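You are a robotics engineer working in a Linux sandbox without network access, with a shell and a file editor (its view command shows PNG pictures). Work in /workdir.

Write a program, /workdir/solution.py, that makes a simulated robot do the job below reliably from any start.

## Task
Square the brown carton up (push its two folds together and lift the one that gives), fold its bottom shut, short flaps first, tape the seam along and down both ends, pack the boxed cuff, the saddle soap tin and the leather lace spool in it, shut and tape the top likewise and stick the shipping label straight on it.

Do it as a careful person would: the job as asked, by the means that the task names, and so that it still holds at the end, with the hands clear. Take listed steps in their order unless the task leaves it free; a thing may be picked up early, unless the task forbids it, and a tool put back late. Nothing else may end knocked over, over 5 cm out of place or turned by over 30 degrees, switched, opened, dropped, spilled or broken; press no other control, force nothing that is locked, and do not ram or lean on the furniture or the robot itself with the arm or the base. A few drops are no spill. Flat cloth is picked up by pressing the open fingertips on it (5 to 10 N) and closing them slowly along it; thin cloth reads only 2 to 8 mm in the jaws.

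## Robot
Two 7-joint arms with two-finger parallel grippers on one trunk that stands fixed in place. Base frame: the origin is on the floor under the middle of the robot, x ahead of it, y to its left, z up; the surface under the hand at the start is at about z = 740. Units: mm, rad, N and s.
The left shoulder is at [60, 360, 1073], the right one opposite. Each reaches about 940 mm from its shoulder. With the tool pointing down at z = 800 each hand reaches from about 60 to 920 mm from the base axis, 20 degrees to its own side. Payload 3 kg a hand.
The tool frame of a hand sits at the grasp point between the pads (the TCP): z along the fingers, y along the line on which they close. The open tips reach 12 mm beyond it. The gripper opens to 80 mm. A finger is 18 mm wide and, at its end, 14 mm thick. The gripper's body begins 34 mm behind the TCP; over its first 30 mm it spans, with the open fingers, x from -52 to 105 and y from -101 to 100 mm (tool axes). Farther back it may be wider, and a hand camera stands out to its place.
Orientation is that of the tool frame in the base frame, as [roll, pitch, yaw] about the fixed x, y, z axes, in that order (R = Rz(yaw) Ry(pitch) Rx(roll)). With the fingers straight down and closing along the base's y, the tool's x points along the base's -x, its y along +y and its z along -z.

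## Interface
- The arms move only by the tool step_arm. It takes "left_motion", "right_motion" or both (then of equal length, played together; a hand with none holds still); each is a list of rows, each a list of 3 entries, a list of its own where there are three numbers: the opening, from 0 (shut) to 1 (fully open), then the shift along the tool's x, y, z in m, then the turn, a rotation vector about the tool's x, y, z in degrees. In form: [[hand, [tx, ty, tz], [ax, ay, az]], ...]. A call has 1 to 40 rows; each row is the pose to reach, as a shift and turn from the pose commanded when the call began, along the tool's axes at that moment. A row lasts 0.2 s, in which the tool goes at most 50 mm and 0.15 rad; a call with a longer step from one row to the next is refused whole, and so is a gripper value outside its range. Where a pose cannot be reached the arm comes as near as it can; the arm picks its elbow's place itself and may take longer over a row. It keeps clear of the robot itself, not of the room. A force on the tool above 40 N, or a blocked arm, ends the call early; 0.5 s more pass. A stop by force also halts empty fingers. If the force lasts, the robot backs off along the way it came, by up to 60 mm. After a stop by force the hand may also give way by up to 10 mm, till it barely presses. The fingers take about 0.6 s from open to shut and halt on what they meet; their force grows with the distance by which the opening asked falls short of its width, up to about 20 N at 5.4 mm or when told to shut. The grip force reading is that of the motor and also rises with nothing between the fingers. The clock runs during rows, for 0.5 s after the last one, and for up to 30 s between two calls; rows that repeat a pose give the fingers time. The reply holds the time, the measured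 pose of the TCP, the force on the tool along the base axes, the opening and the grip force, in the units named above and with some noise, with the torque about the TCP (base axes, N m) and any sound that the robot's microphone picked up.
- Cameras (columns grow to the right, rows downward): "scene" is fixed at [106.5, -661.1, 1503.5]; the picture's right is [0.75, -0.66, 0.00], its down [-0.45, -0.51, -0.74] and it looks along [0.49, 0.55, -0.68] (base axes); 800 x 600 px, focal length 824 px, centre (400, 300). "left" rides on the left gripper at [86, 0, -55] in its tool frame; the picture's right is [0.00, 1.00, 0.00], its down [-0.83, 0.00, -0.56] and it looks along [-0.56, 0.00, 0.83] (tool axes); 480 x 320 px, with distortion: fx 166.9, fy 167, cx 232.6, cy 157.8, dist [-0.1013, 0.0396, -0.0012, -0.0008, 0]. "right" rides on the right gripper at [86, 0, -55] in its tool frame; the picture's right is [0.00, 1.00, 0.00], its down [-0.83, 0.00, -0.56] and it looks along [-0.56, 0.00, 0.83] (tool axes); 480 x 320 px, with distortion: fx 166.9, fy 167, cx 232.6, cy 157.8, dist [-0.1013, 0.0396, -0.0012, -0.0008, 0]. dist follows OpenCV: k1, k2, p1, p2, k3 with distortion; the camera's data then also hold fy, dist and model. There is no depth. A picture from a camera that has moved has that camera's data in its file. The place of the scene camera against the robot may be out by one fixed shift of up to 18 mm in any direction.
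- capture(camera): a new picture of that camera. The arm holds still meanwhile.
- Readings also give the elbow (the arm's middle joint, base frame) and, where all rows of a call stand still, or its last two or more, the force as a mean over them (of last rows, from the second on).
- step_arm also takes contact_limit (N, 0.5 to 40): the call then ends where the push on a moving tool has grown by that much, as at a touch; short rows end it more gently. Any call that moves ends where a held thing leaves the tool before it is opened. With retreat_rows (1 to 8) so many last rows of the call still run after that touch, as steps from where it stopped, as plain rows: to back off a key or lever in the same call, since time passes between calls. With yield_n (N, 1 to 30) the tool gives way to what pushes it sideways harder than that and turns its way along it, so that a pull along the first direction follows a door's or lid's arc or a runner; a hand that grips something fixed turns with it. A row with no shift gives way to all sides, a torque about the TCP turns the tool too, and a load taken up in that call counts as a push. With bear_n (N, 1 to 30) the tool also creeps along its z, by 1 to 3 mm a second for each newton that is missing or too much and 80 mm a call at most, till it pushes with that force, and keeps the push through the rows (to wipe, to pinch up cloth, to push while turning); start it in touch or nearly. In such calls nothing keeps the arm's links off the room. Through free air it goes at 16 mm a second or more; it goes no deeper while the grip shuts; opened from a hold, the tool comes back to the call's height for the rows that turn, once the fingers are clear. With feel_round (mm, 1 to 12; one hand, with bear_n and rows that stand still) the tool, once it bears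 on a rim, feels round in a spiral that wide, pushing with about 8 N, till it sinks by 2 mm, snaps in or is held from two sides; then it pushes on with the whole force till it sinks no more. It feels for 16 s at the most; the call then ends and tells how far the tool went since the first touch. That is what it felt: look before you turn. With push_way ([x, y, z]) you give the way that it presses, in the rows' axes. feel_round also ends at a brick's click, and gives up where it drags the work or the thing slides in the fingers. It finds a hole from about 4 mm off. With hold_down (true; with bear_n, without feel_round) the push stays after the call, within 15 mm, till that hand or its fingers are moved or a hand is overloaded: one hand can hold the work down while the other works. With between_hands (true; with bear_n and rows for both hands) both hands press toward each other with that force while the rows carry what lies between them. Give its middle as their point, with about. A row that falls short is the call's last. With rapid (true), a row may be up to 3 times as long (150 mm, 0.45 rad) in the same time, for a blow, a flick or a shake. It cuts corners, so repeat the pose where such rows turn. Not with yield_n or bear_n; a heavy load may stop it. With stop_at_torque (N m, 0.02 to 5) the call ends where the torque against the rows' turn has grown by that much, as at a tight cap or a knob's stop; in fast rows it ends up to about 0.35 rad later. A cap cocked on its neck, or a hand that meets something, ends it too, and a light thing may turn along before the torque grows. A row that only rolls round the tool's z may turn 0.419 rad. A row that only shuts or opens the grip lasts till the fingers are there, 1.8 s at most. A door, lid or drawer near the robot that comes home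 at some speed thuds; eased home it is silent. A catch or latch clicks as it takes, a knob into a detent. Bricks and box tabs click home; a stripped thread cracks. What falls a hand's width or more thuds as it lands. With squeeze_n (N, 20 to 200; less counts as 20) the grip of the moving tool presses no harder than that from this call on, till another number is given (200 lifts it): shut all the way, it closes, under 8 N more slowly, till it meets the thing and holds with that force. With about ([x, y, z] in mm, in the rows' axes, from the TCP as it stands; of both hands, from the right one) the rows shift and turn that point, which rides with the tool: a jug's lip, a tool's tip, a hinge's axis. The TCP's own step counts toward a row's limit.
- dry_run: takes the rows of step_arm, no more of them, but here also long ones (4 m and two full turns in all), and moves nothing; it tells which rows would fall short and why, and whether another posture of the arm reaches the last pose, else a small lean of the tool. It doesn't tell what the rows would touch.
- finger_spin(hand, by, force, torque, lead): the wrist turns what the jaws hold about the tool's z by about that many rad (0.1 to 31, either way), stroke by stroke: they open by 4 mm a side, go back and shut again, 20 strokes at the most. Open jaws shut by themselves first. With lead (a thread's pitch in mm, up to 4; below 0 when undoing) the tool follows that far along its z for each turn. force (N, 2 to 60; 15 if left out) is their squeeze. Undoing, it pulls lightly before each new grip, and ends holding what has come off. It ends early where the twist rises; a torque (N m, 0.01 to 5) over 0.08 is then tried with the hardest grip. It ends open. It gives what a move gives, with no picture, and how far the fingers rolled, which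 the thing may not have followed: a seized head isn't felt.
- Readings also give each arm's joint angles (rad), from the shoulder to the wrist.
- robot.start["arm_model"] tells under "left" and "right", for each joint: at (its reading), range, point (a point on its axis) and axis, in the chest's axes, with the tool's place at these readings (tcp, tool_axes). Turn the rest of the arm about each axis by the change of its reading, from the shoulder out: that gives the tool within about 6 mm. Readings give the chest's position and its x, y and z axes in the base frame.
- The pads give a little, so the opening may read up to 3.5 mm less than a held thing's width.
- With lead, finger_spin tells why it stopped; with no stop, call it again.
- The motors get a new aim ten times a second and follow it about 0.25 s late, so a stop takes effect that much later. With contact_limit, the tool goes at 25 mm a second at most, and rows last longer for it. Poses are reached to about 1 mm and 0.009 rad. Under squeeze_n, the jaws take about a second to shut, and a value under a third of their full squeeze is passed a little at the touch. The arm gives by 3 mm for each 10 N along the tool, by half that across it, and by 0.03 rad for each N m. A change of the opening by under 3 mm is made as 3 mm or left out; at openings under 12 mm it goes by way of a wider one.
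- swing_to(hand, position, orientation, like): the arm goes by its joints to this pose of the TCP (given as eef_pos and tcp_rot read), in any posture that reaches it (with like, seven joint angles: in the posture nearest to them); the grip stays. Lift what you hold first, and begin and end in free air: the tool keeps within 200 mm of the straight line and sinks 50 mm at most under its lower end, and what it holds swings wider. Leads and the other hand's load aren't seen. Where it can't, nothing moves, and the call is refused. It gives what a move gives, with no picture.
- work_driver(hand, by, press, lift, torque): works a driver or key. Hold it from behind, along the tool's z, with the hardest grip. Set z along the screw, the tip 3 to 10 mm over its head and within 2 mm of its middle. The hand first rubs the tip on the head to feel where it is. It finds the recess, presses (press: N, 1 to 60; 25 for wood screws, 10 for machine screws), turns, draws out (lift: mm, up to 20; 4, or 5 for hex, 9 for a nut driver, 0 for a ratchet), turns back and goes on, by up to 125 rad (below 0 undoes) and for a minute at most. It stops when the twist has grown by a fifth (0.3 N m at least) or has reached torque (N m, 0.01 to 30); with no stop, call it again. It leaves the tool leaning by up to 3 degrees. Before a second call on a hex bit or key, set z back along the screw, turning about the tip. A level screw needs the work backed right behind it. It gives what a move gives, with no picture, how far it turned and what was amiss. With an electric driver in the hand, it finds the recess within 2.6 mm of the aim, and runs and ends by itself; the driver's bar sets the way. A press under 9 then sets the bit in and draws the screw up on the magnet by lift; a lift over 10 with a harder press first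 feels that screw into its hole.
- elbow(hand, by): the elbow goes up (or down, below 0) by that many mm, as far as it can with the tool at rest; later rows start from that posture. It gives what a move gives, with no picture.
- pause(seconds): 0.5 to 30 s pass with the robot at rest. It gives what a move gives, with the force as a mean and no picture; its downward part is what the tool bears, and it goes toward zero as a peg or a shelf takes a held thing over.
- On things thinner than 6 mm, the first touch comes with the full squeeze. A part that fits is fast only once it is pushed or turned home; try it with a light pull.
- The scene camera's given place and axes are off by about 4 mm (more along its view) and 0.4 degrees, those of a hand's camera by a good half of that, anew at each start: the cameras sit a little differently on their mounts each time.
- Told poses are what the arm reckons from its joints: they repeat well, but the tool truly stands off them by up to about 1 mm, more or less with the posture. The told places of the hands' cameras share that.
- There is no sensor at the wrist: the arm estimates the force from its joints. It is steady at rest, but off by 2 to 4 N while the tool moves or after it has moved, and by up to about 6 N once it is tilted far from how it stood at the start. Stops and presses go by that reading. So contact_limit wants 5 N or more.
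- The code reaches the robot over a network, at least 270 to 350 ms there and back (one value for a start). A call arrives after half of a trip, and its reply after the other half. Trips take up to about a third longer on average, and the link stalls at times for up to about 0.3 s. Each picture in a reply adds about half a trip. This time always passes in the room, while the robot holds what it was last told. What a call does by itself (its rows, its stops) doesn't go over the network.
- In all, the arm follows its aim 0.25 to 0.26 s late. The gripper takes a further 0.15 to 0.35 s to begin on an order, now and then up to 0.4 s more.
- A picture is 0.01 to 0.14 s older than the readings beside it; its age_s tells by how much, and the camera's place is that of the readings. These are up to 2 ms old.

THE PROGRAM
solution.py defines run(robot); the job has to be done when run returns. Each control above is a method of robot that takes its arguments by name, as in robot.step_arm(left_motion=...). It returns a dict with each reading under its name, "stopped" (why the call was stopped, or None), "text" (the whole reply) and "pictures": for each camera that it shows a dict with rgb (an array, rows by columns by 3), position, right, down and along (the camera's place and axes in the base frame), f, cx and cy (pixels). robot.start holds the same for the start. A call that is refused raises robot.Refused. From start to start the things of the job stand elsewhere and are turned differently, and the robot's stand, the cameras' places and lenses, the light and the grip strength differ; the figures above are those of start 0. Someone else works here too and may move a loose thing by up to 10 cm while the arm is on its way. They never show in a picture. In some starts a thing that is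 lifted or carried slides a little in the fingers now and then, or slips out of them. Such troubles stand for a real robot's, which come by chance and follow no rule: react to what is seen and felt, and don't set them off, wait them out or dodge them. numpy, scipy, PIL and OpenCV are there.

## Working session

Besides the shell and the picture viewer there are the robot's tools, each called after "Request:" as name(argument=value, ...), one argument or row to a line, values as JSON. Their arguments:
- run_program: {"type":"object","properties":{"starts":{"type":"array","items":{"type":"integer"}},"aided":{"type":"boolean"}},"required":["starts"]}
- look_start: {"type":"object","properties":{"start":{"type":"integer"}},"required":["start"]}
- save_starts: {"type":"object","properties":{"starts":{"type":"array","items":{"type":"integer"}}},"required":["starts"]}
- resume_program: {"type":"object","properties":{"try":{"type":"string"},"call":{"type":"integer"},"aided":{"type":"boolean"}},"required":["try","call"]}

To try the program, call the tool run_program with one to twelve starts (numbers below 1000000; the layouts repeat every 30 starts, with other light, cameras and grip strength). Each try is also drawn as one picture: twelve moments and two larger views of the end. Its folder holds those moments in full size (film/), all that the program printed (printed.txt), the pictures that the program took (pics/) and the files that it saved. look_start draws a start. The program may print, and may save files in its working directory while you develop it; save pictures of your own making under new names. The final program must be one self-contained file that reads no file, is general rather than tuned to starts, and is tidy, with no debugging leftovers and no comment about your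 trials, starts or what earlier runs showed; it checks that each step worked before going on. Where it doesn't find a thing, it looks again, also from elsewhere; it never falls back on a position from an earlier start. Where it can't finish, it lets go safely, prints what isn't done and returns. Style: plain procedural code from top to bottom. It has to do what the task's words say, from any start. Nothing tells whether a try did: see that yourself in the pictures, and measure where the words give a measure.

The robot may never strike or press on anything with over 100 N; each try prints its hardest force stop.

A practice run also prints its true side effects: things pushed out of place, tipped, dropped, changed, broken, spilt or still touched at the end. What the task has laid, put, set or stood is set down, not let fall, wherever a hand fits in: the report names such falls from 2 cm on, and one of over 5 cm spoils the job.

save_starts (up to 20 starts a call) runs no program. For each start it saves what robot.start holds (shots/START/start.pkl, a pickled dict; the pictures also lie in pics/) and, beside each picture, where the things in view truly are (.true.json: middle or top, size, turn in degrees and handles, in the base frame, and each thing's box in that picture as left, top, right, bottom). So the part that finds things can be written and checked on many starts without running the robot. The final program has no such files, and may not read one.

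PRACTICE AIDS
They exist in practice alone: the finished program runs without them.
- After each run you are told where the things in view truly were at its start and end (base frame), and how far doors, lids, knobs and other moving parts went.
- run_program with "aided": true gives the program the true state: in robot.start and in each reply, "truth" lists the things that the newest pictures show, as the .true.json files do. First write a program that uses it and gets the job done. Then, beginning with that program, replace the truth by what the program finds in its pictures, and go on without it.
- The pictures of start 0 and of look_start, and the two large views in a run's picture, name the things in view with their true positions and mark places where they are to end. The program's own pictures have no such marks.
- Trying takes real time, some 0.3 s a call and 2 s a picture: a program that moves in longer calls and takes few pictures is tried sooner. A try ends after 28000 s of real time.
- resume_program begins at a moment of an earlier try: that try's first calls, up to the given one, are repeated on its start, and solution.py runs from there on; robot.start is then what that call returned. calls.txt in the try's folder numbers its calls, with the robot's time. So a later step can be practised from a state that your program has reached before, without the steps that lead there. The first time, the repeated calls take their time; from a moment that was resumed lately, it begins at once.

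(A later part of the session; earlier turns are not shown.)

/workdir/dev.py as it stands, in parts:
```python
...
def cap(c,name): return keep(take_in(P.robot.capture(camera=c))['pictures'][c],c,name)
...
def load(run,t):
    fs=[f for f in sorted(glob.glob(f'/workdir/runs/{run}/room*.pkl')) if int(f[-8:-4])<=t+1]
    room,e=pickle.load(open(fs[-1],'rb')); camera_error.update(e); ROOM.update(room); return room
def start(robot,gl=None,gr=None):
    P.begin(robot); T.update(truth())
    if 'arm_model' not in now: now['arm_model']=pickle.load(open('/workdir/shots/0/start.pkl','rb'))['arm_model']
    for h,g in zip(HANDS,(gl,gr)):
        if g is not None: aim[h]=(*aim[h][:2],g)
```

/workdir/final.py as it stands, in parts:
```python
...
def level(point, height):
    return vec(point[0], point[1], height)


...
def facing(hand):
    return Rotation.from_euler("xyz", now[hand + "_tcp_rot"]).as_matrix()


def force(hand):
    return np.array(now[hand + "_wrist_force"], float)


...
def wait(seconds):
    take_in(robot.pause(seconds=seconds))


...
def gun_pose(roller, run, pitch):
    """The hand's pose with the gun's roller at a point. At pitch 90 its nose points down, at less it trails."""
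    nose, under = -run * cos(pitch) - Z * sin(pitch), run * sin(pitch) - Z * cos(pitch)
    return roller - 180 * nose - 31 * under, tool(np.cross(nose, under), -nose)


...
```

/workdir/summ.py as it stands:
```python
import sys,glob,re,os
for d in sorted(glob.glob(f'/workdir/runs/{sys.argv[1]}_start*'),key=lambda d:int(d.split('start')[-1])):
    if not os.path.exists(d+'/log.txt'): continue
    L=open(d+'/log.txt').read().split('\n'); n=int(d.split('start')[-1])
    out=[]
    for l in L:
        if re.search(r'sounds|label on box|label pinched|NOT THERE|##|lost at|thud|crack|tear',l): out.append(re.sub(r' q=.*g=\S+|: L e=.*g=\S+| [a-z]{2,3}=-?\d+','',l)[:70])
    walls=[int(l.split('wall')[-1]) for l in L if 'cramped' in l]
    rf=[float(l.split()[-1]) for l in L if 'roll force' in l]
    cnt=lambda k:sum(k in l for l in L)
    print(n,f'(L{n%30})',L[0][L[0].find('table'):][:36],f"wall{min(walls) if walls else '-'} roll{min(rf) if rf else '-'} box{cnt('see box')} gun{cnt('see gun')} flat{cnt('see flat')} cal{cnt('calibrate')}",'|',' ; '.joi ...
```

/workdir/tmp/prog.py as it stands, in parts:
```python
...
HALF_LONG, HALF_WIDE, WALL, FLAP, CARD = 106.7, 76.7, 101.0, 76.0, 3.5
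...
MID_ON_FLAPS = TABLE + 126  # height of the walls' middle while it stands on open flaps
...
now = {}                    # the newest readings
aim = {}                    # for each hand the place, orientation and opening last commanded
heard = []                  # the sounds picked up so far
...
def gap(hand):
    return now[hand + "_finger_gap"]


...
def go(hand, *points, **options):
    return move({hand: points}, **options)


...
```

Request:
run_program(
  starts=[200,202,209,211,212,213,214,215],
  aided=true,
)

```text
start 200: the program ran to its end; ended at 1404 s after 619 calls; force stops 0; side effects: order label is still touched; picture: runs/092_start200/film.png
truly, at the start (base frame, mm): brown carton middle [421.0, 139.0, 742.0], turned -91.0 degrees; boxed cuff middle [342.0, 428.0, 758.0], turned 31.0 degrees; brown carton inside top [377.0, 140.0, 818.0], turned -91.0 degrees; saddle soap tin middle [400.0, 315.0, 753.0], turned 53.0 degrees; leather lace spool middle [571.0, 292.0, 758.0], turned 176.0 degrees; shipping label middle [547.0, -240.0, 815.0], turned -86.0 degrees; brown carton back wall middle [418.0, -11.0, 751.0], turned to 178.0 degrees (shut 90.0, open 0.0); brown carton right wall middle [418.0, -41.0, 744.0], turned to 2.0 degrees (shut 90.0, open 0.0); brown carton left wall middle [422.0, 169.0, 748.0], turned to 2.0 degrees (shut 90.0, open 0.0); brown carton back bottom flap middle [330.0, -9.0, 751.0], turned to 0.0 degrees (shut 90.0, open 0.0); brown carton right bottom flap middle [333.0, -39.0, 744.0], turned to -0.0 degrees (shut 90.0, open 0.0); brown carton back top flap middle [507.0, -12.0, 751.0], turned to 0.0 degrees (shut 90.0, open 0.0); brown carton left top flap middle [507.0, 168.0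, 748.0], turned to 0.0 degrees (shut 90.0, open 0.0); brown carton right top flap middle [503.0, -43.0, 744.0], turned to -0.0 degrees (shut 90.0, open 0.0); brown carton left bottom flap middle [337.0, 171.0, 748.0], turned to 0.0 degrees (shut 90.0, open 0.0); brown carton front top flap middle [510.0, 137.0, 742.0], turned to 0.0 degrees (shut 90.0, open 0.0)
truly, at the end (base frame, mm): brown carton middle [496.0, 103.0, 792.0], turned -180.0 degrees; shipping label middle [479.0, 139.0, 1005.0], turned -12.0 degrees; brown carton front top flap middle [496.0, 141.0, 843.0], turned to 90.3 degrees (shut 90.0, open 0.0); brown carton back top flap middle [489.0, 218.0, 843.0], turned to 90.4 degrees (shut 90.0, open 0.0); brown carton left top flap middle [561.0, 178.0, 839.0], turned to 90.5 degrees (shut 90.0, open 0.0); brown carton right top flap middle [424.0, 181.0, 837.0], turned to 93.9 degrees (shut 90.0, open 0.0); brown carton left wall middle [599.0, 180.0, 792.0], turned to 87.5 degrees (shut 90.0, open 0.0); brown carton back wall middle [489.0, 256.0, 792.0], turned to 92.5 degrees (shut 90.0, open 0.0); brown carton right wall middle [386.0, 179.0, 792.0], turned to 87.5 degrees (shut 90.0, open 0.0); carton leaflet middle [791.0, 25.0, 873.0], turned -93.0 degrees
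truly, parts that move: brown carton back wall turns from 90 (shut) to 0 (open) degrees: 178 at the start, 45 to 178 on the way, 92.5 at the end; brown carton right wall turns from 90 (shut) to 0 (open) degrees: 2 at the start, 2 to 135 on the way, 87.5 at the end; brown carton left wall turns from 90 (shut) to 0 (open) degrees: 2 at the start, 2 to 135 on the way, 87.5 at the end; brown carton back bottom flap turns from 90 (shut) to 0 (open) degrees: 0 at the start, -0.3 to 90.4 on the way, 90 at the end; brown carton right bottom flap turns from 90 (shut) to 0 (open) degrees: -0 at the start, -0 to 152.4 on the way, 89.7 at the end; brown carton back top flap turns from 90 (shut) to 0 (open) degrees: 0 at the start, -66.4 to 90.4 on the way, 90.4 at the end; brown carton left top flap turns from 90 (shut) to 0 (open) degrees: 0 at the start, -1.5 to 145.5 on the way, 90.5 at the end; brown carton right top flap turns from 90 (shut) to 0 (open) degrees: -0 at the start, -2.1 to 154.7 on the way, 93.9 at the end
[845] !! ['set_down_inside:1313', 'pack:1337'] stopped in row 8 (left hand): the held thing left the tool; the commanded pose is now the  []
[1398] !! ['stick_label:1414', 'run:1480'] None ['e arm can: row 10 (row 10: the arm would meet the other arm; short by 12.0 mm and 0.0 rad)']
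Stopped because the right hand could not get to [ 504.  147. 1040.]. Not done: label it.

start 202: the program ran to its end; ended at 1413 s after 622 calls; force stops 0; side effects: none; picture: runs/092_start202/film.png
truly, at the start (base frame, mm): brown carton middle [400.0, 95.0, 742.0], turned -90.0 degrees; boxed cuff middle [451.0, 274.0, 758.0], turned 107.0 degrees; brown carton inside top [355.0, 95.0, 818.0], turned -90.0 degrees; saddle soap tin middle [407.0, 420.0, 753.0], turned -47.0 degrees; leather lace spool middle [608.0, 149.0, 758.0], turned -167.0 degrees; shipping label middle [510.0, -365.0, 815.0], turned -90.0 degrees; carton leaflet middle [769.0, -15.0, 873.0], turned -90.0 degrees; brown carton back top flap middle [489.0, -55.0, 751.0], turned to 0.0 degrees (shut 90.0, open 0.0); label feeder middle [536.0, -365.0, 777.0], turned -90.0 degrees; card bundle middle [740.0, 425.0, 761.0], turned -90.0 degrees; brown carton back wall middle [400.0, -55.0, 751.0], turned to 178.0 degrees (shut 90.0, open 0.0); taped parcel middle [770.0, -440.0, 800.0], turned -87.0 degrees; brown carton front top flap middle [489.0, 95.0, 742.0], turned to 0.0 degrees (shut 90.0, open 0.0); brown carton left top flap middle [485.0, 125.0, 748.0], turned to 0.0 degrees (shut 90.0, open 0.0); brown carton left wall middle [400.0, 125.0, 748.0], turned to 2.0 degrees (shut 90.0, open 0.0); brown carton back bottom flap middle [311.0, -55.0, 751.0], turned to 0.0 degrees (shut 90.0, open 0.0)
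truly, at the end (base frame, mm): brown carton middle [474.0, -6.0, 792.0], turned 179.0 degrees; shipping label middle [475.0, 37.0, 845.0], turned -91.0 degrees; red tape gun middle [343.0, -380.0, 769.0], turned 89.0 degrees; label feeder middle [536.0, -365.0, 777.0], turned -90.0 degrees; brown carton back top flap middle [470.0, 109.0, 843.0], turned to 90.2 degrees (shut 90.0, open 0.0); brown carton back wall middle [471.0, 147.0, 792.0], turned to 92.5 degrees (shut 90.0, open 0.0); brown carton right top flap middle [404.0, 73.0, 837.0], turned to 93.2 degrees (shut 90.0, open 0.0); brown carton left top flap middle [541.0, 68.0, 838.0], turned to 91.3 degrees (shut 90.0, open 0.0); brown carton right wall middle [366.0, 73.0, 792.0], turned to 87.5 degrees (shut 90.0, open 0.0); brown carton front top flap middle [475.0, 32.0, 843.0], turned to 90.3 degrees (shut 90.0, open 0.0)
truly, parts that move: brown carton back top flap turns from 90 (shut) to 0 (open) degrees: 0 at the start, -68 to 90.4 on the way, 90.2 at the end; brown carton back wall turns from 90 (shut) to 0 (open) degrees: 178 at the start, 45 to 178 on the way, 92.5 at the end; brown carton front top flap turns from 90 (shut) to 0 (open) degrees: 0 at the start, -66.8 to 90.4 on the way, 90.3 at the end; brown carton left top flap turns from 90 (shut) to 0 (open) degrees: 0 at the start, 0 to 150.6 on the way, 91.3 at the end; brown carton left wall turns from 90 (shut) to 0 (open) degrees: 2 at the start, 2 to 135 on the way, 87.5 at the end; brown carton back bottom flap turns from 90 (shut) to 0 (open) degrees: 0 at the start, -0.3 to 90.4 on the way, 90 at the end; brown carton left bottom flap turns from 90 (shut) to 0 (open) degrees: 0 at the start, 0 to 154.2 on the way, 90.4 at the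 end; brown carton front bottom flap turns from 90 (shut) to 0 (open) degrees: 0 at the start, 0 to 90.4 on the way, 90 at the end
The carton is packed, taped and labelled.

start 209: the program ran to its end; ended at 841 s after 361 calls; force stops 0; side effects: none; picture: runs/092_start209/film.png
truly, at the start (base frame, mm): brown carton middle [477.0, 81.0, 742.0], turned -113.0 degrees; boxed cuff middle [348.0, 400.0, 758.0], turned 110.0 degrees; brown carton inside top [436.0, 98.0, 818.0], turned -113.0 degrees; saddle soap tin middle [421.0, 268.0, 753.0], turned -173.0 degrees; leather lace spool middle [505.0, 453.0, 758.0], turned 137.0 degrees; shipping label middle [515.0, -401.0, 815.0], turned -86.0 degrees; brown carton back wall middle [418.0, -57.0, 751.0], turned to 178.0 degrees (shut 90.0, open 0.0); brown carton back bottom flap middle [336.0, -22.0, 751.0], turned to 0.0 degrees (shut 90.0, open 0.0); brown carton right wall middle [406.0, -85.0, 744.0], turned to 2.0 degrees (shut 90.0, open 0.0); brown carton left bottom flap middle [411.0, 142.0, 748.0], turned to 0.0 degrees (shut 90.0, open 0.0); brown carton back top flap middle [500.0, -92.0, 751.0], turned to 0.0 degrees (shut 90.0, open 0.0); brown carton right bottom flap middle [328.0, -51.0, 744.0], turned to -0.0 degrees (shut 90.0, open 0.0); brown carton right top flap middle [484.0, -118.0, 744.0], turned to -0.0 degrees (shut 90.0, open 0.0); brown carton left wall middle [489.0, 109.0, 748.0], turned to 2.0 degrees (shut 90.0, open 0.0); card bundle middle [740.0, 425.0, 761.0], turned -90.0 degrees; brown carton front bottom flap middle [395.0, 116.0, 742.0], turned to 0.0 degrees (shut 90.0, open 0.0)
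truly, at the end (base frame, mm): brown carton middle [440.0, -2.0, 866.0], turned 1.0 degrees; boxed cuff middle [297.0, 547.0, 758.0], turned 180.0 degrees; brown carton inside top [440.0, 74.0, 911.0], turned 1.0 degrees; saddle soap tin middle [418.0, 547.0, 753.0], turned 157.0 degrees; leather lace spool middle [540.0, 547.0, 758.0], turned 137.0 degrees; shipping label middle [515.0, -401.0, 815.0], turned -86.0 degrees; brown carton back bottom flap middle [445.0, 113.0, 917.0], turned to 90.4 degrees (shut 90.0, open 0.0); brown carton right bottom flap middle [511.0, 77.0, 911.0], turned to 92.9 degrees (shut 90.0, open 0.0); brown carton back wall middle [445.0, 151.0, 866.0], turned to 92.5 degrees (shut 90.0, open 0.0); brown carton front bottom flap middle [440.0, 36.0, 917.0], turned to 90.2 degrees (shut 90.0, open 0.0); brown carton left bottom flap middle [374.0, 72.0, 911.0], turned to 93.3 degrees (shut 90.0, open 0.0); red tape gun middle [416.0, -246.0, 769.0], turned 84.0 degrees; brown carton left wall middle [336.0, 73.0, 866.0], turned to 87.5 degrees (shut 90.0, open 0.0); label feeder middle [541.0, -399.0, 777.0], turned -86.0 degrees; brown carton back top flap middle [445.0, 150.0, 778.0], turned to 1.7 degrees (shut 90.0, open 0.0); brown carton left top flap middle [336.0, 73.0, 782.0], turned to 0.0 degrees (shut 90.0, open 0.0)
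truly, parts that move: brown carton back wall turns from 90 (shut) to 0 (open) degrees: 178 at the start, 45 to 178 on the way, 92.5 at the end; brown carton back bottom flap turns from 90 (shut) to 0 (open) degrees: 0 at the start, -0.3 to 90.4 on the way, 90.4 at the end; brown carton right wall turns from 90 (shut) to 0 (open) degrees: 2 at the start, 2 to 135 on the way, 87.5 at the end; brown carton left bottom flap turns from 90 (shut) to 0 (open) degrees: 0 at the start, 0 to 153.8 on the way, 93.3 at the end; brown carton back top flap turns from 90 (shut) to 0 (open) degrees: 0 at the start, 0 to 2.1 on the way, 1.7 at the end; brown carton right bottom flap turns from 90 (shut) to 0 (open) degrees: -0 at the start, -0 to 150.1 on the way, 92.9 at the end; brown carton right top flap turns from 90 (shut) to 0 (open) degrees: -0 at the start, -0 to -0 on the way, 0 at the end; brown carton left wall turns from 90 (shut) to 0 (open) degrees: 2 at the start, 2 to 135 on the way, 87.5 at the end
Stopped because the tape would not go on. Not done: shut and tape its bottom; pack it; shut and tape its top; label it.

start 211: the program ran to its end; ended at 137 s after 83 calls; force stops 0; side effects: none; picture: runs/092_start211/film.png
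truly, at the start (base frame, mm): boxed cuff middle [368.0, 339.0, 758.0], turned 144.0 degrees; brown carton inside top [423.0, 141.0, 818.0], turned -115.0 degrees; saddle soap tin middle [610.0, 279.0, 753.0], turned -47.0 degrees; leather lace spool middle [496.0, 427.0, 758.0], turned 37.0 degrees; shipping label middle [515.0, -341.0, 815.0], turned -81.0 degrees; brown carton left bottom flap middle [400.0, 185.0, 748.0], turned to 0.0 degrees (shut 90.0, open 0.0); brown carton left wall middle [476.0, 149.0, 748.0], turned to 2.0 degrees (shut 90.0, open 0.0); brown carton front bottom flap middle [383.0, 160.0, 742.0], turned to 0.0 degrees (shut 90.0, open 0.0); carton leaflet middle [835.0, 0.0, 873.0], turned -87.0 degrees; brown carton left top flap middle [553.0, 112.0, 748.0], turned to 0.0 degrees (shut 90.0, open 0.0); brown carton front top flap middle [544.0, 84.0, 742.0], turned to 0.0 degrees (shut 90.0, open 0.0); brown carton back top flap middle [479.0, -52.0, 751.0], turned to 0.0 degrees (shut 90.0, open 0.0); brown carton back wall middle [399.0, -14.0, 751.0], turned to 178.0 degrees (shut 90.0, open 0.0); brown carton back bottom flap middle [319.0, 25.0, 751.0], turned to 0.0 degrees (shut 90.0, open 0.0); card bundle middle [790.0, 475.0, 761.0], turned -90.0 degrees
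truly, at the end (base frame, mm): boxed cuff middle [368.0, 339.0, 758.0], turned 144.0 degrees; brown carton inside top [423.0, 141.0, 818.0], turned -115.0 degrees; saddle soap tin middle [610.0, 279.0, 753.0], turned -47.0 degrees; leather lace spool middle [507.0, 465.0, 765.0], turned -89.0 degrees; shipping label middle [515.0, -341.0, 815.0], turned -81.0 degrees; label feeder middle [541.0, -337.0, 777.0], turned -81.0 degrees; red tape gun middle [380.0, -329.0, 769.0], turned 93.0 degrees; brown carton back top flap middle [479.0, -52.0, 751.0], turned to 0.0 degrees (shut 90.0, open 0.0); taped parcel middle [820.0, -390.0, 800.0], turned -87.0 degrees; brown carton back wall middle [399.0, -14.0, 751.0], turned to 178.0 degrees (shut 90.0, open 0.0)
truly, parts that move: brown carton left bottom flap turns from 90 (shut) to 0 (open) degrees: 0 at the start, 0 to 0 on the way, 0 at the end; brown carton left wall turns from 90 (shut) to 0 (open) degrees: 2 at the start, 2 to 2 on the way, 2 at the end; brown carton front bottom flap turns from 90 (shut) to 0 (open) degrees: 0 at the start, 0 to 0 on the way, 0 at the end; brown carton left top flap turns from 90 (shut) to 0 (open) degrees: 0 at the start, 0 to 0 on the way, 0 at the end; brown carton front top flap turns from 90 (shut) to 0 (open) degrees: 0 at the start, 0 to 0 on the way, 0 at the end; brown carton back top flap turns from 90 (shut) to 0 (open) degrees: 0 at the start, 0 to 0 on the way, 0 at the end; brown carton back wall turns from 90 (shut) to 0 (open) degrees: 178 at the start, 178 to 178 on the way, 178 at the end; brown carton back bottom flap turns from 90 (shut) to 0 (open) degrees: 0 at the start, 0 to 0 on the way, 0 at the end
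[96] !! ['set_aside:783', 'clear_the_bench:798'] stopped in row 4 (left hand): the held thing left the tool; the commanded pose is now the  []
Stopped because the saddle soap tin was not found. Not done: square the carton up; shut and tape its bottom; pack it; shut and tape its top; label it.

start 212: the program ran to its end; ended at 137 s after 82 calls; force stops 0; side effects: none; picture: runs/092_start212/film.png
truly, at the start (base frame, mm): brown carton middle [400.0, 95.0, 742.0], turned -90.0 degrees; boxed cuff middle [301.0, 322.0, 758.0], turned -55.0 degrees; brown carton inside top [355.0, 95.0, 818.0], turned -90.0 degrees; saddle soap tin middle [420.0, 424.0, 753.0], turned -19.0 degrees; leather lace spool middle [418.0, 336.0, 758.0], turned -49.0 degrees; shipping label middle [510.0, -365.0, 815.0], turned -90.0 degrees; carton leaflet middle [769.0, -15.0, 873.0], turned -90.0 degrees; brown carton back top flap middle [489.0, -55.0, 751.0], turned to 0.0 degrees (shut 90.0, open 0.0); brown carton front top flap middle [489.0, 95.0, 742.0], turned to 0.0 degrees (shut 90.0, open 0.0); brown carton left top flap middle [485.0, 125.0, 748.0], turned to 0.0 degrees (shut 90.0, open 0.0); brown carton back wall middle [400.0, -55.0, 751.0], turned to 178.0 degrees (shut 90.0, open 0.0); brown carton left wall middle [400.0, 125.0, 748.0], turned to 2.0 degrees (shut 90.0, open 0.0); card bundle middle [740.0, 425.0, 761.0], turned -90.0 degrees; brown carton back bottom flap middle [311.0, -55.0, 751.0], turned to 0.0 degrees (shut 90.0, open 0.0); brown carton left bottom flap middle [315.0, 125.0, 748.0], turned to 0.0 degrees (shut 90.0, open 0.0); brown carton front bottom flap middle [311.0, 95.0, 742.0], turned to 0.0 degrees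 (shut 90.0, open 0.0)
truly, at the end (base frame, mm): brown carton middle [400.0, 95.0, 742.0], turned -90.0 degrees; boxed cuff middle [301.0, 322.0, 758.0], turned -55.0 degrees; brown carton inside top [355.0, 95.0, 818.0], turned -90.0 degrees; saddle soap tin middle [420.0, 424.0, 753.0], turned -19.0 degrees; leather lace spool middle [418.0, 336.0, 758.0], turned -49.0 degrees; shipping label middle [510.0, -365.0, 815.0], turned -90.0 degrees; label feeder middle [536.0, -365.0, 777.0], turned -90.0 degrees; red tape gun middle [340.0, -381.0, 769.0], turned 90.0 degrees; taped parcel middle [770.0, -440.0, 800.0], turned -87.0 degrees; brown carton back top flap middle [489.0, -55.0, 751.0], turned to 0.0 degrees (shut 90.0, open 0.0); brown carton back wall middle [400.0, -55.0, 751.0], turned to 178.0 degrees (shut 90.0, open 0.0); brown carton left top flap middle [485.0, 125.0, 748.0], turned to 0.0 degrees (shut 90.0, open 0.0); brown carton left wall middle [400.0, 125.0, 748.0], turned to 2.0 degrees (shut 90.0, open 0.0); card bundle middle [740.0, 425.0, 761.0], turned -90.0 degrees; brown carton left bottom flap middle [315.0, 125.0, 748.0], turned to 0.0 degrees (shut 90.0, open 0.0)
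truly, parts that move: brown carton back top flap turns from 90 (shut) to 0 (open) degrees: 0 at the start, 0 to 0 on the way, 0 at the end; brown carton front top flap turns from 90 (shut) to 0 (open) degrees: 0 at the start, 0 to 0 on the way, 0 at the end; brown carton left top flap turns from 90 (shut) to 0 (open) degrees: 0 at the start, 0 to 0 on the way, 0 at the end; brown carton back wall turns from 90 (shut) to 0 (open) degrees: 178 at the start, 178 to 178 on the way, 178 at the end; brown carton left wall turns from 90 (shut) to 0 (open) degrees: 2 at the start, 2 to 2 on the way, 2 at the end; brown carton back bottom flap turns from 90 (shut) to 0 (open) degrees: 0 at the start, 0 to 0 on the way, 0 at the end; brown carton left bottom flap turns from 90 (shut) to 0 (open) degrees: 0 at the start, 0 to 0 on the way, 0 at the end; brown carton front bottom flap turns from 90 (shut) to 0 (open) degrees: 0 at the start, 0 to 0 on the way, 0 at the end
Stopped because the saddle soap tin could not be picked up. Not done: square the carton up; shut and tape its bottom; pack it; shut and tape its top; label it.

start 213: the program ran to its end; ended at 850 s after 371 calls; force stops 0; side effects: none; picture: runs/092_start213/film.png
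truly, at the start (base frame, mm): brown carton middle [501.0, 174.0, 742.0], turned -88.0 degrees; boxed cuff middle [368.0, 520.0, 758.0], turned -25.0 degrees; brown carton inside top [456.0, 173.0, 818.0], turned -88.0 degrees; saddle soap tin middle [376.0, 388.0, 753.0], turned 1.0 degrees; leather lace spool middle [565.0, 373.0, 758.0], turned -115.0 degrees; shipping label middle [572.0, -289.0, 815.0], turned -110.0 degrees; brown carton back top flap middle [593.0, 27.0, 751.0], turned to 0.0 degrees (shut 90.0, open 0.0); carton leaflet middle [794.0, 74.0, 873.0], turned -90.0 degrees; brown carton back wall middle [505.0, 24.0, 751.0], turned to 178.0 degrees (shut 90.0, open 0.0); brown carton back bottom flap middle [416.0, 22.0, 751.0], turned to 0.0 degrees (shut 90.0, open 0.0); label feeder middle [597.0, -298.0, 777.0], turned -110.0 degrees; brown carton front top flap middle [589.0, 176.0, 742.0], turned to 0.0 degrees (shut 90.0, open 0.0); brown carton left top flap middle [585.0, 206.0, 748.0], turned to 0.0 degrees (shut 90.0, open 0.0); brown carton left wall middle [500.0, 204.0, 748.0], turned to 2.0 degrees (shut 90.0, open 0.0); brown carton front bottom flap middle [412.0, 172.0, 742.0], turned to 0.0 degrees (shut 90.0, open 0.0); brown carton left bottom flap middle [415.0, 202.0, 748.0], turned to 0.0 degrees (shut 90.0, open 0.0)
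truly, at the end (base frame, mm): brown carton middle [491.0, 24.0, 866.0], turned -18.0 degrees; boxed cuff middle [354.0, 652.0, 758.0], turned 0.0 degrees; brown carton inside top [514.0, 97.0, 911.0], turned -18.0 degrees; saddle soap tin middle [472.0, 653.0, 753.0], turned 1.0 degrees; leather lace spool middle [594.0, 652.0, 758.0], turned -115.0 degrees; shipping label middle [572.0, -289.0, 815.0], turned -110.0 degrees; brown carton back bottom flap middle [524.0, 142.0, 940.0], turned to 53.3 degrees (shut 90.0, open 0.0); brown carton right bottom flap middle [577.0, 76.0, 913.0], turned to 91.0 degrees (shut 90.0, open 0.0); brown carton front bottom flap middle [500.0, 53.0, 940.0], turned to 53.3 degrees (shut 90.0, open 0.0); brown carton left bottom flap middle [447.0, 120.0, 911.0], turned to 93.9 degrees (shut 90.0, open 0.0); brown carton back wall middle [534.0, 172.0, 866.0], turned to 88.4 degrees (shut 90.0, open 0.0); brown carton right wall middle [614.0, 66.0, 866.0], turned to 91.6 degrees (shut 90.0, open 0.0); brown carton left wall middle [411.0, 130.0, 866.0], turned to 91.6 degrees (shut 90.0, open 0.0); red tape gun middle [383.0, -185.0, 769.0], turned 96.0 degrees; brown carton back top flap middle [533.0, 171.0, 778.0], turned to 1.5 degrees (shut 90.0, open 0.0); label feeder middle [597.0, -298.0, 777.0], turned -110.0 degrees
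truly, parts that move: brown carton back top flap turns from 90 (shut) to 0 (open) degrees: 0 at the start, -0.5 to 11.3 on the way, 1.5 at the end; brown carton back wall turns from 90 (shut) to 0 (open) degrees: 178 at the start, 45 to 178 on the way, 88.4 at the end; brown carton back bottom flap turns from 90 (shut) to 0 (open) degrees: 0 at the start, -0.2 to 90.4 on the way, 53.3 at the end; brown carton front top flap turns from 90 (shut) to 0 (open) degrees: 0 at the start, -2.1 to 2.4 on the way, 0.2 at the end; brown carton left top flap turns from 90 (shut) to 0 (open) degrees: 0 at the start, 0 to 0 on the way, -0 at the end; brown carton left wall turns from 90 (shut) to 0 (open) degrees: 2 at the start, 2 to 135 on the way, 91.6 at the end; brown carton front bottom flap turns from 90 (shut) to 0 (open) degrees: 0 at the start, 0 to 90.4 on the way, 53.3 at the end; brown carton left bottom flap turns from 90 (shut) to 0 (open) degrees: 0 at the start, 0 to 155.3 on the way, 93.9 at the end
[774] !! ['roll:1235', 'tape_seam:1260'] None [' row 26 (row 26: joint 5 at its end (1 is at the shoulder); short by 3.0 mm and 0.017 rad)']
Stopped because the tape would not go on. Not done: shut and tape its bottom; pack it; shut and tape its top; label it.

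start 214: the program ran to its end; ended at 1467 s after 651 calls; force stops 0; side effects: none; picture: runs/092_start214/film.png
truly, at the start (base frame, mm): boxed cuff middle [320.0, 280.0, 758.0], turned -142.0 degrees; brown carton inside top [411.0, 80.0, 818.0], turned -108.0 degrees; saddle soap tin middle [496.0, 387.0, 753.0], turned -130.0 degrees; leather lace spool middle [520.0, 281.0, 758.0], turned -138.0 degrees; shipping label middle [513.0, -381.0, 815.0], turned -102.0 degrees; brown carton back wall middle [407.0, -76.0, 751.0], turned to 178.0 degrees (shut 90.0, open 0.0); brown carton back bottom flap middle [323.0, -49.0, 751.0], turned to 0.0 degrees (shut 90.0, open 0.0); brown carton back top flap middle [492.0, -103.0, 751.0], turned to 0.0 degrees (shut 90.0, open 0.0); brown carton left wall middle [462.0, 95.0, 748.0], turned to 2.0 degrees (shut 90.0, open 0.0); brown carton front bottom flap middle [368.0, 94.0, 742.0], turned to 0.0 degrees (shut 90.0, open 0.0); brown carton front top flap middle [538.0, 39.0, 742.0], turned to 0.0 degrees (shut 90.0, open 0.0); brown carton left bottom flap middle [381.0, 121.0, 748.0], turned to 0.0 degrees (shut 90.0, open 0.0); brown carton left top flap middle [543.0, 69.0, 748.0], turned to 0.0 degrees (shut 90.0, open 0.0); carton leaflet middle [739.0, -22.0, 873.0], turned -103.0 degrees; red tape gun middle [333.0, -366.0, 769.0], turned 74.0 degrees; card bundle middle [740.0, 425.0, 761.0], turned -90.0 degrees
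truly, at the end (base frame, mm): brown carton middle [462.0, -2.0, 792.0], turned -180.0 degrees; shipping label middle [458.0, 41.0, 845.0], turned -90.0 degrees; red tape gun middle [340.0, -369.0, 769.0], turned 73.0 degrees; label feeder middle [538.0, -386.0, 777.0], turned -102.0 degrees; brown carton back top flap middle [455.0, 113.0, 843.0], turned to 90.2 degrees (shut 90.0, open 0.0); brown carton back wall middle [454.0, 151.0, 792.0], turned to 92.5 degrees (shut 90.0, open 0.0); brown carton right top flap middle [389.0, 75.0, 838.0], turned to 91.9 degrees (shut 90.0, open 0.0); brown carton left top flap middle [527.0, 73.0, 839.0], turned to 90.0 degrees (shut 90.0, open 0.0); brown carton front top flap middle [462.0, 36.0, 843.0], turned to 90.3 degrees (shut 90.0, open 0.0); brown carton right wall middle [351.0, 74.0, 792.0], turned to 87.5 degrees (shut 90.0, open 0.0)
truly, parts that move: brown carton back wall turns from 90 (shut) to 0 (open) degrees: 178 at the start, 45 to 178 on the way, 92.5 at the end; brown carton back bottom flap turns from 90 (shut) to 0 (open) degrees: 0 at the start, -0.4 to 90.3 on the way, 90 at the end; brown carton back top flap turns from 90 (shut) to 0 (open) degrees: 0 at the start, -66.8 to 90.4 on the way, 90.2 at the end; brown carton left wall turns from 90 (shut) to 0 (open) degrees: 2 at the start, 2 to 135 on the way, 87.5 at the end; brown carton front bottom flap turns from 90 (shut) to 0 (open) degrees: 0 at the start, 0 to 90.4 on the way, 90 at the end; brown carton front top flap turns from 90 (shut) to 0 (open) degrees: 0 at the start, -67.1 to 90.4 on the way, 90.3 at the end; brown carton left bottom flap turns from 90 (shut) to 0 (open) degrees: 0 at the start, 0 to 150.3 on the way, 89.7 at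 the end; brown carton left top flap turns from 90 (shut) to 0 (open) degrees: 0 at the start, -1.5 to 147.7 on the way, 90 at the end
The carton is packed, taped and labelled.

start 215: the program ran to its end; ended at 43 s after 27 calls; force stops 0; side effects: none; picture: runs/092_start215/film.png
truly, at the start (base frame, mm): boxed cuff middle [395.0, 384.0, 758.0], turned -131.0 degrees; brown carton inside top [467.0, 28.0, 818.0], turned 23.0 degrees; saddle soap tin middle [579.0, 485.0, 753.0], turned -127.0 degrees; leather lace spool middle [552.0, 375.0, 758.0], turned -158.0 degrees; shipping label middle [643.0, -320.0, 815.0], turned -124.0 degrees; brown carton left bottom flap middle [456.0, -21.0, 748.0], turned to 0.0 degrees (shut 90.0, open 0.0); brown carton front bottom flap middle [485.0, -13.0, 742.0], turned to 0.0 degrees (shut 90.0, open 0.0); brown carton left wall middle [422.0, 57.0, 748.0], turned to 2.0 degrees (shut 90.0, open 0.0); brown carton back bottom flap middle [623.0, 47.0, 751.0], turned to 0.0 degrees (shut 90.0, open 0.0); brown carton back wall middle [587.0, 128.0, 751.0], turned to 178.0 degrees (shut 90.0, open 0.0); brown carton left top flap middle [388.0, 135.0, 748.0], turned to 0.0 degrees (shut 90.0, open 0.0); brown carton front top flap middle [415.0, 150.0, 742.0], turned to 0.0 degrees (shut 90.0, open 0.0); brown carton back top flap middle [552.0, 210.0, 751.0], turned to 0.0 degrees (shut 90.0, open 0.0); red tape gun middle [466.0, -352.0, 769.0], turned 83.0 degrees; carton leaflet middle [835.0, 19.0, 873.0], turned -106.0 degrees; label feeder middle [664.0, -334.0, 777.0], turned -124.0 degrees
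truly, at the end (base frame, mm): brown carton middle [450.0, 69.0, 742.0], turned 23.0 degrees; boxed cuff middle [395.0, 384.0, 758.0], turned -131.0 degrees; brown carton inside top [467.0, 28.0, 818.0], turned 23.0 degrees; saddle soap tin middle [579.0, 485.0, 753.0], turned -127.0 degrees; leather lace spool middle [552.0, 375.0, 758.0], turned -158.0 degrees; shipping label middle [643.0, -320.0, 815.0], turned -124.0 degrees; carton leaflet middle [835.0, 19.0, 873.0], turned -106.0 degrees; red tape gun middle [466.0, -352.0, 769.0], turned 83.0 degrees; brown carton back bottom flap middle [623.0, 47.0, 751.0], turned to 0.0 degrees (shut 90.0, open 0.0); brown carton back wall middle [587.0, 128.0, 751.0], turned to 178.0 degrees (shut 90.0, open 0.0); brown carton back top flap middle [552.0, 210.0, 751.0], turned to 0.0 degrees (shut 90.0, open 0.0); brown carton front bottom flap middle [485.0, -13.0, 742.0], turned to 0.0 degrees (shut 90.0, open 0.0); label feeder middle [664.0, -334.0, 777.0], turned -124.0 degrees; brown carton left bottom flap middle [456.0, -21.0, 748.0], turned to 0.0 degrees (shut 90.0, open 0.0); brown carton left wall middle [422.0, 57.0, 748.0], turned to 2.0 degrees (shut 90.0, open 0.0)
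truly, parts that move: brown carton left bottom flap turns from 90 (shut) to 0 (open) degrees: 0 at the start, 0 to 0 on the way, 0 at the end; brown carton front bottom flap turns from 90 (shut) to 0 (open) degrees: 0 at the start, 0 to 0 on the way, 0 at the end; brown carton left wall turns from 90 (shut) to 0 (open) degrees: 2 at the start, 2 to 2 on the way, 2 at the end; brown carton back bottom flap turns from 90 (shut) to 0 (open) degrees: 0 at the start, 0 to 0 on the way, 0 at the end; brown carton back wall turns from 90 (shut) to 0 (open) degrees: 178 at the start, 178 to 178 on the way, 178 at the end; brown carton left top flap turns from 90 (shut) to 0 (open) degrees: 0 at the start, 0 to 0 on the way, 0 at the end; brown carton front top flap turns from 90 (shut) to 0 (open) degrees: 0 at the start, 0 to 0 on the way, 0 at the end; brown carton back top flap turns from 90 (shut) to 0 (open) degrees: 0 at the start, 0 to 0 on the way, 0 at the end
Stopped because the leaflet was not found. Not done: square the carton up; shut and tape its bottom; pack it; shut and tape its top; label it.
```

```bash
cd /workdir; python summ.py 092 | cut -c1-420; for s in 209 213; do echo == $s; grep -v cramped runs/092_start$s/log.txt | awk -F'[][]' '$2>470' | cut -c1-130 | grep -v "top \[\|box . \[\|see gun\|roll force\|handy"; done
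```

```text
200 (L20) table 264 660 leaflet [692.  40. 740 wall- roll10.4 box27 gun9 flat4 cal2 | [104] see saddle soap tin [406. 308.] 0.0 err [ 6.1 -7. ] ##  ; [635] sounds missing set() ; [1342] sounds missing set() ; [1386] label pinched roll 25 gap 0.2 
202 (L22) table 214 614 leaflet [670.  -6. 740 wall385 roll7.8 box26 gun10 flat4 cal2 | [632] sounds missing set() ; [1278] sounds missing set() ; [1322] label pinched roll -35 gap 0.3  ; [1386] label on box [ 3. -2.] -0.7 0.76
209 (L29) table 214 610 leaflet [656. -10. 740 wall329 roll9.3 box12 gun5 flat4 cal2 | [42] see flat [444.   5.] -113.4 err [-3.3 -6.3] -0.4 ##  ; [134] see saddle soap tin [427. 263.] 0.0 err [ 6.1 -5.4] ##  ; [163] see flat [444.   5.] -113.5 err [-3.3 -6.2] -0.5 ##  ; [642] sounds missing {'first half', 'far edge', 'far end'} ; [821] sounds missing {'first half', 'far edge', 'far end'}
211 (L1) table 266 662 leaflet [731.  42. 740 wall- roll- box0 gun0 flat1 cal1 | [46] see flat [427.  49.] -115.8 err [-4.8 -5.7] -0.8 ## 
212 (L2) table 216 616 leaflet [670.  -4. 740 wall- roll- box0 gun0 flat1 cal1 | [87] see saddle soap tin [426. 420.] 0.0 err [ 6.3 -4.4] ##  ; [128] see saddle soap tin [426. 420.] 0.0 err [ 6.3 -4.4] ## 
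213 (L3) table 266 714 leaflet [692.  94. 740 wall- roll10.6 box12 gun5 flat4 cal2 | [638] sounds missing {'far edge', 'far end', 'near end', 'first half', ; [830] sounds missing {'far edge', 'far end', 'near end', 'first half',
214 (L4) table 212 614 leaflet [639.  -6. 740 wall370 roll8.6 box26 gun12 flat4 cal2 | [653] sounds missing set() ; [961] see leather lace spool [442. 532.] 0.0 err [0.7 0.7] NOT THERE ; [1327] sounds missing set() ; [1369] label pinched roll 35 gap 0.3  ; [1429] label on box [1. 0.] -0.0 0.73
== 209
[518] see box [445.  71.] 0.0 err [1.2 0.4] -0.3 bbf=47 btf=0 bw=93 fbf=46 lbf=94 lw=87 rbf=91 rw=87
[536] held: L e=[1, -1, 6] F=[0, 2, 13] g=31.7 R e=[0, 0, 0] F=[-1, 2, -5] g=22.0 
[542] far end: R e=[1, -1, 1] F=[3, -1, -4] g=22.8 
[544] far end: R e=[1, -1, 0] F=[4, -2, -4] g=23.0 
[545] far end: R e=[1, -1, 1] F=[3, -2, -4] g=23.3 
[548] far edge: R e=[0, -1, 0] F=[1, -3, -4] g=23.6 
[553] far edge: R e=[0, -1, 0] F=[2, 0, -6] g=23.9 
[557] far edge: R e=[0, -1, 0] F=[2, 0, -4] g=24.1 
[564] first half: R e=[2, -1, 6] F=[6, 0, 8] g=22.0 
[588] second half: R e=[-1, -1, 1] F=[0, -1, 0] g=22.3 rip rip, rip rip, rip, rip
[600] last stretch: R e=[-1, -2, 0] F=[-4, -1, -6] g=22.0 rip, rip
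[603] near edge: R e=[-3, -1, 0] F=[-7, -1, -4] g=23.1 rip
[605] near end: R e=[-2, -2, 0] F=[-8, 0, -2] g=23.2 rip
[611] cut: R e=[-1, -2, 0] F=[-1, 1, -4] g=23.3 snap
[642] sounds missing {'first half', 'far edge', 'far end'}
[652] see box [445.  73.] 0.2 err [1.6 0.3] -0.1 bbf=90 bw=93 fbf=90 ftf=1 lbf=93 lw=87 rbf=91 rw=87
[687] see box [445.  73.] 0.0 err [1.6 0.6] -0.2 bbf=90 btf=1 bw=93 fbf=90 lbf=93 lw=87 rbf=91 rw=87
[705] held: L e=[1, -1, 6] F=[-3, 1, 14] g=32.0 R e=[0, 0, 0] F=[-3, 1, -3] g=22.0 
[711] far end: R e=[1, -2, 0] F=[1, 0, -4] g=22.7 
[713] far end: R e=[0, -1, 0] F=[1, 0, -5] g=23.1 
[714] far end: R e=[1, -1, 0] F=[1, 0, -5] g=23.3 
[717] far edge: R e=[0, -1, 0] F=[0, 1, -6] g=23.6 
[722] far edge: R e=[0, -1, 0] F=[0, -1, -5] g=23.8 
[726] far edge: R e=[0, -2, -1] F=[2, 1, -6] g=24.1 
[733] first half: R e=[3, -2, 11] F=[10, 0, 19] g=24.1 
[757] second half: R e=[-1, -2, 0] F=[-2, 1, 1] g=22.2 
[769] last stretch: R e=[-2, -3, 0] F=[-1, 1, -4] g=22.0 
[772] near edge: R e=[-2, -3, -1] F=[-6, 0, -5] g=23.1 
[773] near edge: R e=[-3, -3, -1] F=[-7, 1, -5] g=23.4 
[775] near edge: R e=[-3, -3, -1] F=[-8, 1, -4] g=23.6 
[777] near end: R e=[-3, -3, -1] F=[-4, 0, -4] g=23.8 
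[780] near end: R e=[-2, -2, -1] F=[-5, 0, -2] g=24.2 
[784] near end: R e=[-2, -3, 0] F=[-7, 2, -3] g=24.6 
[790] cut: R e=[-1, -3, -1] F=[-3, 1, -4] g=24.6 
[821] sounds missing {'first half', 'far edge', 'far end'}
[832] see box [444.  75.] 0.4 err [1.  0.3] -0.4 bbf=90 bw=92 fbf=90 ftf=0 lbf=93 lw=88 rbf=93 rw=88
== 213
[504] see box [487. 166.] -0.0 err [-0.5  0. ] bbf=48 btf=1 bw=93 fbf=45 lbf=94 ltf=-0 lw=87 rbf=91
[522] held: L e=[1, -1, 6] F=[-2, 1, 12] g=31.3 R e=[0, 0, 0] F=[5, -2, 0] g=22.1 
[528] far end: R e=[1, -1, 0] F=[8, -1, 0] g=22.9 
[530] far end: R e=[2, -2, 0] F=[8, -1, 0] g=23.1 
[531] far end: R e=[2, -1, 0] F=[8, -1, -1] g=23.6 
[534] far edge: R e=[1, -2, 0] F=[8, -1, -1] g=23.7 
[539] far edge: R e=[2, -1, 0] F=[9, -3, 0] g=24.0 
[543] far edge: R e=[2, -2, 0] F=[9, -2, -1] g=24.3 
[550] first half: R e=[6, -4, 16] F=[14, -6, 26] g=27.1 
[574] second half: R e=[-1, 0, 0] F=[4, 1, 1] g=26.7 
[586] last stretch: R e=[0, 1, 0] F=[3, -2, -1] g=22.1 
[588] near edge: R e=[-1, 1, 0] F=[2, -2, 0] g=22.1 
[590] near edge: R e=[0, 1, 0] F=[3, -2, 0] g=22.1 
[591] near edge: R e=[0, 1, -1] F=[2, -2, 0] g=22.1 
[594] near end: R e=[-1, 1, 3] F=[0, -1, 9] g=22.6 
[597] near end: R e=[-1, 1, 3] F=[0, -1, 8] g=22.5 
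[600] near end: R e=[0, 1, 0] F=[5, -3, 1] g=22.1 
[606] cut: R e=[0, 1, -1] F=[4, 0, 0] g=22.1 
[638] sounds missing {'far edge', 'far end', 'near end', 'first half', 'last stretch', 'near edge', 'second half'}
[658] see box [507.  86.] -13.3 err [0.6 1. ] bbf=53 bw=93 fbf=52 ftf=1 lbf=94 ltf=-0 lw=87 rbf=91
[694] see box [506.  85.] -13.5 err [-0.3  0.3] -0.0 bbf=53 btf=0 bw=93 fbf=52 lbf=94 lw=87 rbf=91 rw=87
[712] held: L e=[0, 0, 6] F=[-5, 3, 14] g=30.8 R e=[0, 0, 0] F=[4, -1, 0] g=22.1 
[718] far end: R e=[0, 0, 2] F=[7, -3, 0] g=23.2 
[719] far end: R e=[0, 0, 2] F=[7, -3, 0] g=23.6 
[721] far end: R e=[0, -1, 2] F=[8, -4, 1] g=23.8 
[724] far edge: R e=[0, 0, 1] F=[8, -2, 0] g=24.1 
[728] far edge: R e=[0, -1, 2] F=[6, -2, 0] g=24.4 
[732] far edge: R e=[0, -1, 2] F=[7, -4, -1] g=24.6 
[739] first half: R e=[3, -4, 14] F=[12, -5, 24] g=26.7 
[763] second half: R e=[-2, -1, 2] F=[4, -1, 6] g=22.1 
[774] !! ['roll:1235', 'tape_seam:1260'] None [' row 26 (row 26: joint 5 at its end (1 is at the shoulder); short by 3.0 mm and 0.
[774] last stretch: R e=[0, 0, 0] F=[4, -2, 0] g=22.1 
[778] near edge: R e=[-6, 2, 4] F=[-12, -1, 15] g=22.3 
[779] near edge: R e=[-7, 2, 5] F=[-14, -1, 16] g=22.1 
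[781] near edge: R e=[-6, 3, 5] F=[-12, -3, 17] g=22.2 
[783] near end: R e=[-8, 3, 5] F=[-14, 1, 20] g=23.4 
[786] near end: R e=[-8, 3, 6] F=[-16, -1, 22] g=23.2 
[790] near end: R e=[-9, 4, 7] F=[-15, -1, 24] g=22.8 
[796] cut: R e=[0, 0, -1] F=[2, -1, 1] g=23.2 
[830] sounds missing {'far edge', 'far end', 'near end', 'first half', 'last stretch', 'near edge', 'second half'}
[842] see box [512.  98.] -17.5 err [-0.5  0.1] -0.1 bbf=53 bw=88 fbf=53 ftf=0 lbf=94 lw=92 rbf=91 rw=92
```

```bash
cd /workdir; awk '$2>500 && $2<530' runs/092_start213/calls.txt; ls runs/092_start213/room*; grep -o "finger_force[^,]*" -r runs/092_start213/pics/*.json | head -2
```

```text
247 500.4 s step_arm
248 500.7 s capture
249 503.2 s swing_to
250 504.4 s step_arm
251 504.7 s capture
252 510.1 s step_arm
253 511.7 s swing_to
254 512.0 s capture
255 514.2 s swing_to
256 515.8 s step_arm
257 517.2 s step_arm
258 520.4 s step_arm
259 522.2 s step_arm
260 525.8 s step_arm
261 528.2 s step_arm
262 529.8 s step_arm
runs/092_start213/room0073.pkl
runs/092_start213/room0283.pkl
runs/092_start213/room0291.pkl
runs/092_start213/room0340.pkl
runs/092_start213/room0394.pkl
runs/092_start213/room0422.pkl
runs/092_start213/room0458.pkl
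runs/092_start213/room0504.pkl
runs/092_start213/room0658.pkl
runs/092_start213/room0694.pkl
runs/092_start213/room0842.pkl
```

```bash
cd /workdir && cat > solution.py <<'E'
import sys; sys.path.insert(0,'/workdir')
import dev; from dev import *
def run(robot):
    start(robot,0.4,0); room=load('092_start213',505)
    mid=MID_ON_FLAPS; centre,along=room['box']; top=level(centre,mid+53)
    aim['left']=(top-45*along+6*Z,facing('left'),0.4)
    def roller(end,*points):
        edge=top+end*(HALF_LONG+CARD/2)*along
        return [gun_pose(edge-a*along+u*Z,-along,p) for a,u,p in points]
    def st(tag):
        wait(0.6)
        print(tag,'F',force('right').round(1),'T',np.round(now['right_torque'],2),'g',gap('right'),'ff',now['right_finger_force'],'ffL',now['left_finger_force'],' '.join(x.split('heard')[1][:20] for x in heard),np.round(now['right_joint angles'],1)); heard.clear()
    st('start')
    go('right',*roller(1,(-20,50,100),(-20,-40,100)),step=20); st('beside')
    for d in (-8,-5,-2,2): go('right',*roller(1,(d,-40,100)),step=4,rest=2); st(f'100 {d}')
    go('right',*roller(1,(2.5,-40,100)),step=4,rest=6,squeeze_n=150); st('sq150')
    go('right',*roller(1,(3,-40,100)),step=4,rest=6,squeeze_n=200); st('sq200')
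    for p in (112,124):
        go('right',*roller(1,(-20,-40,p-12),(-20,-40,p)),step=6,turn=0.06); st('beside')
        for d in (-8,-5,-2,2): go('right',*roller(1,(d,-40,p)),step=4,rest=2); st(f'{p} {d}')
    cap('right','x'); cap('scene','y')
E
```

```text
(no output)
```

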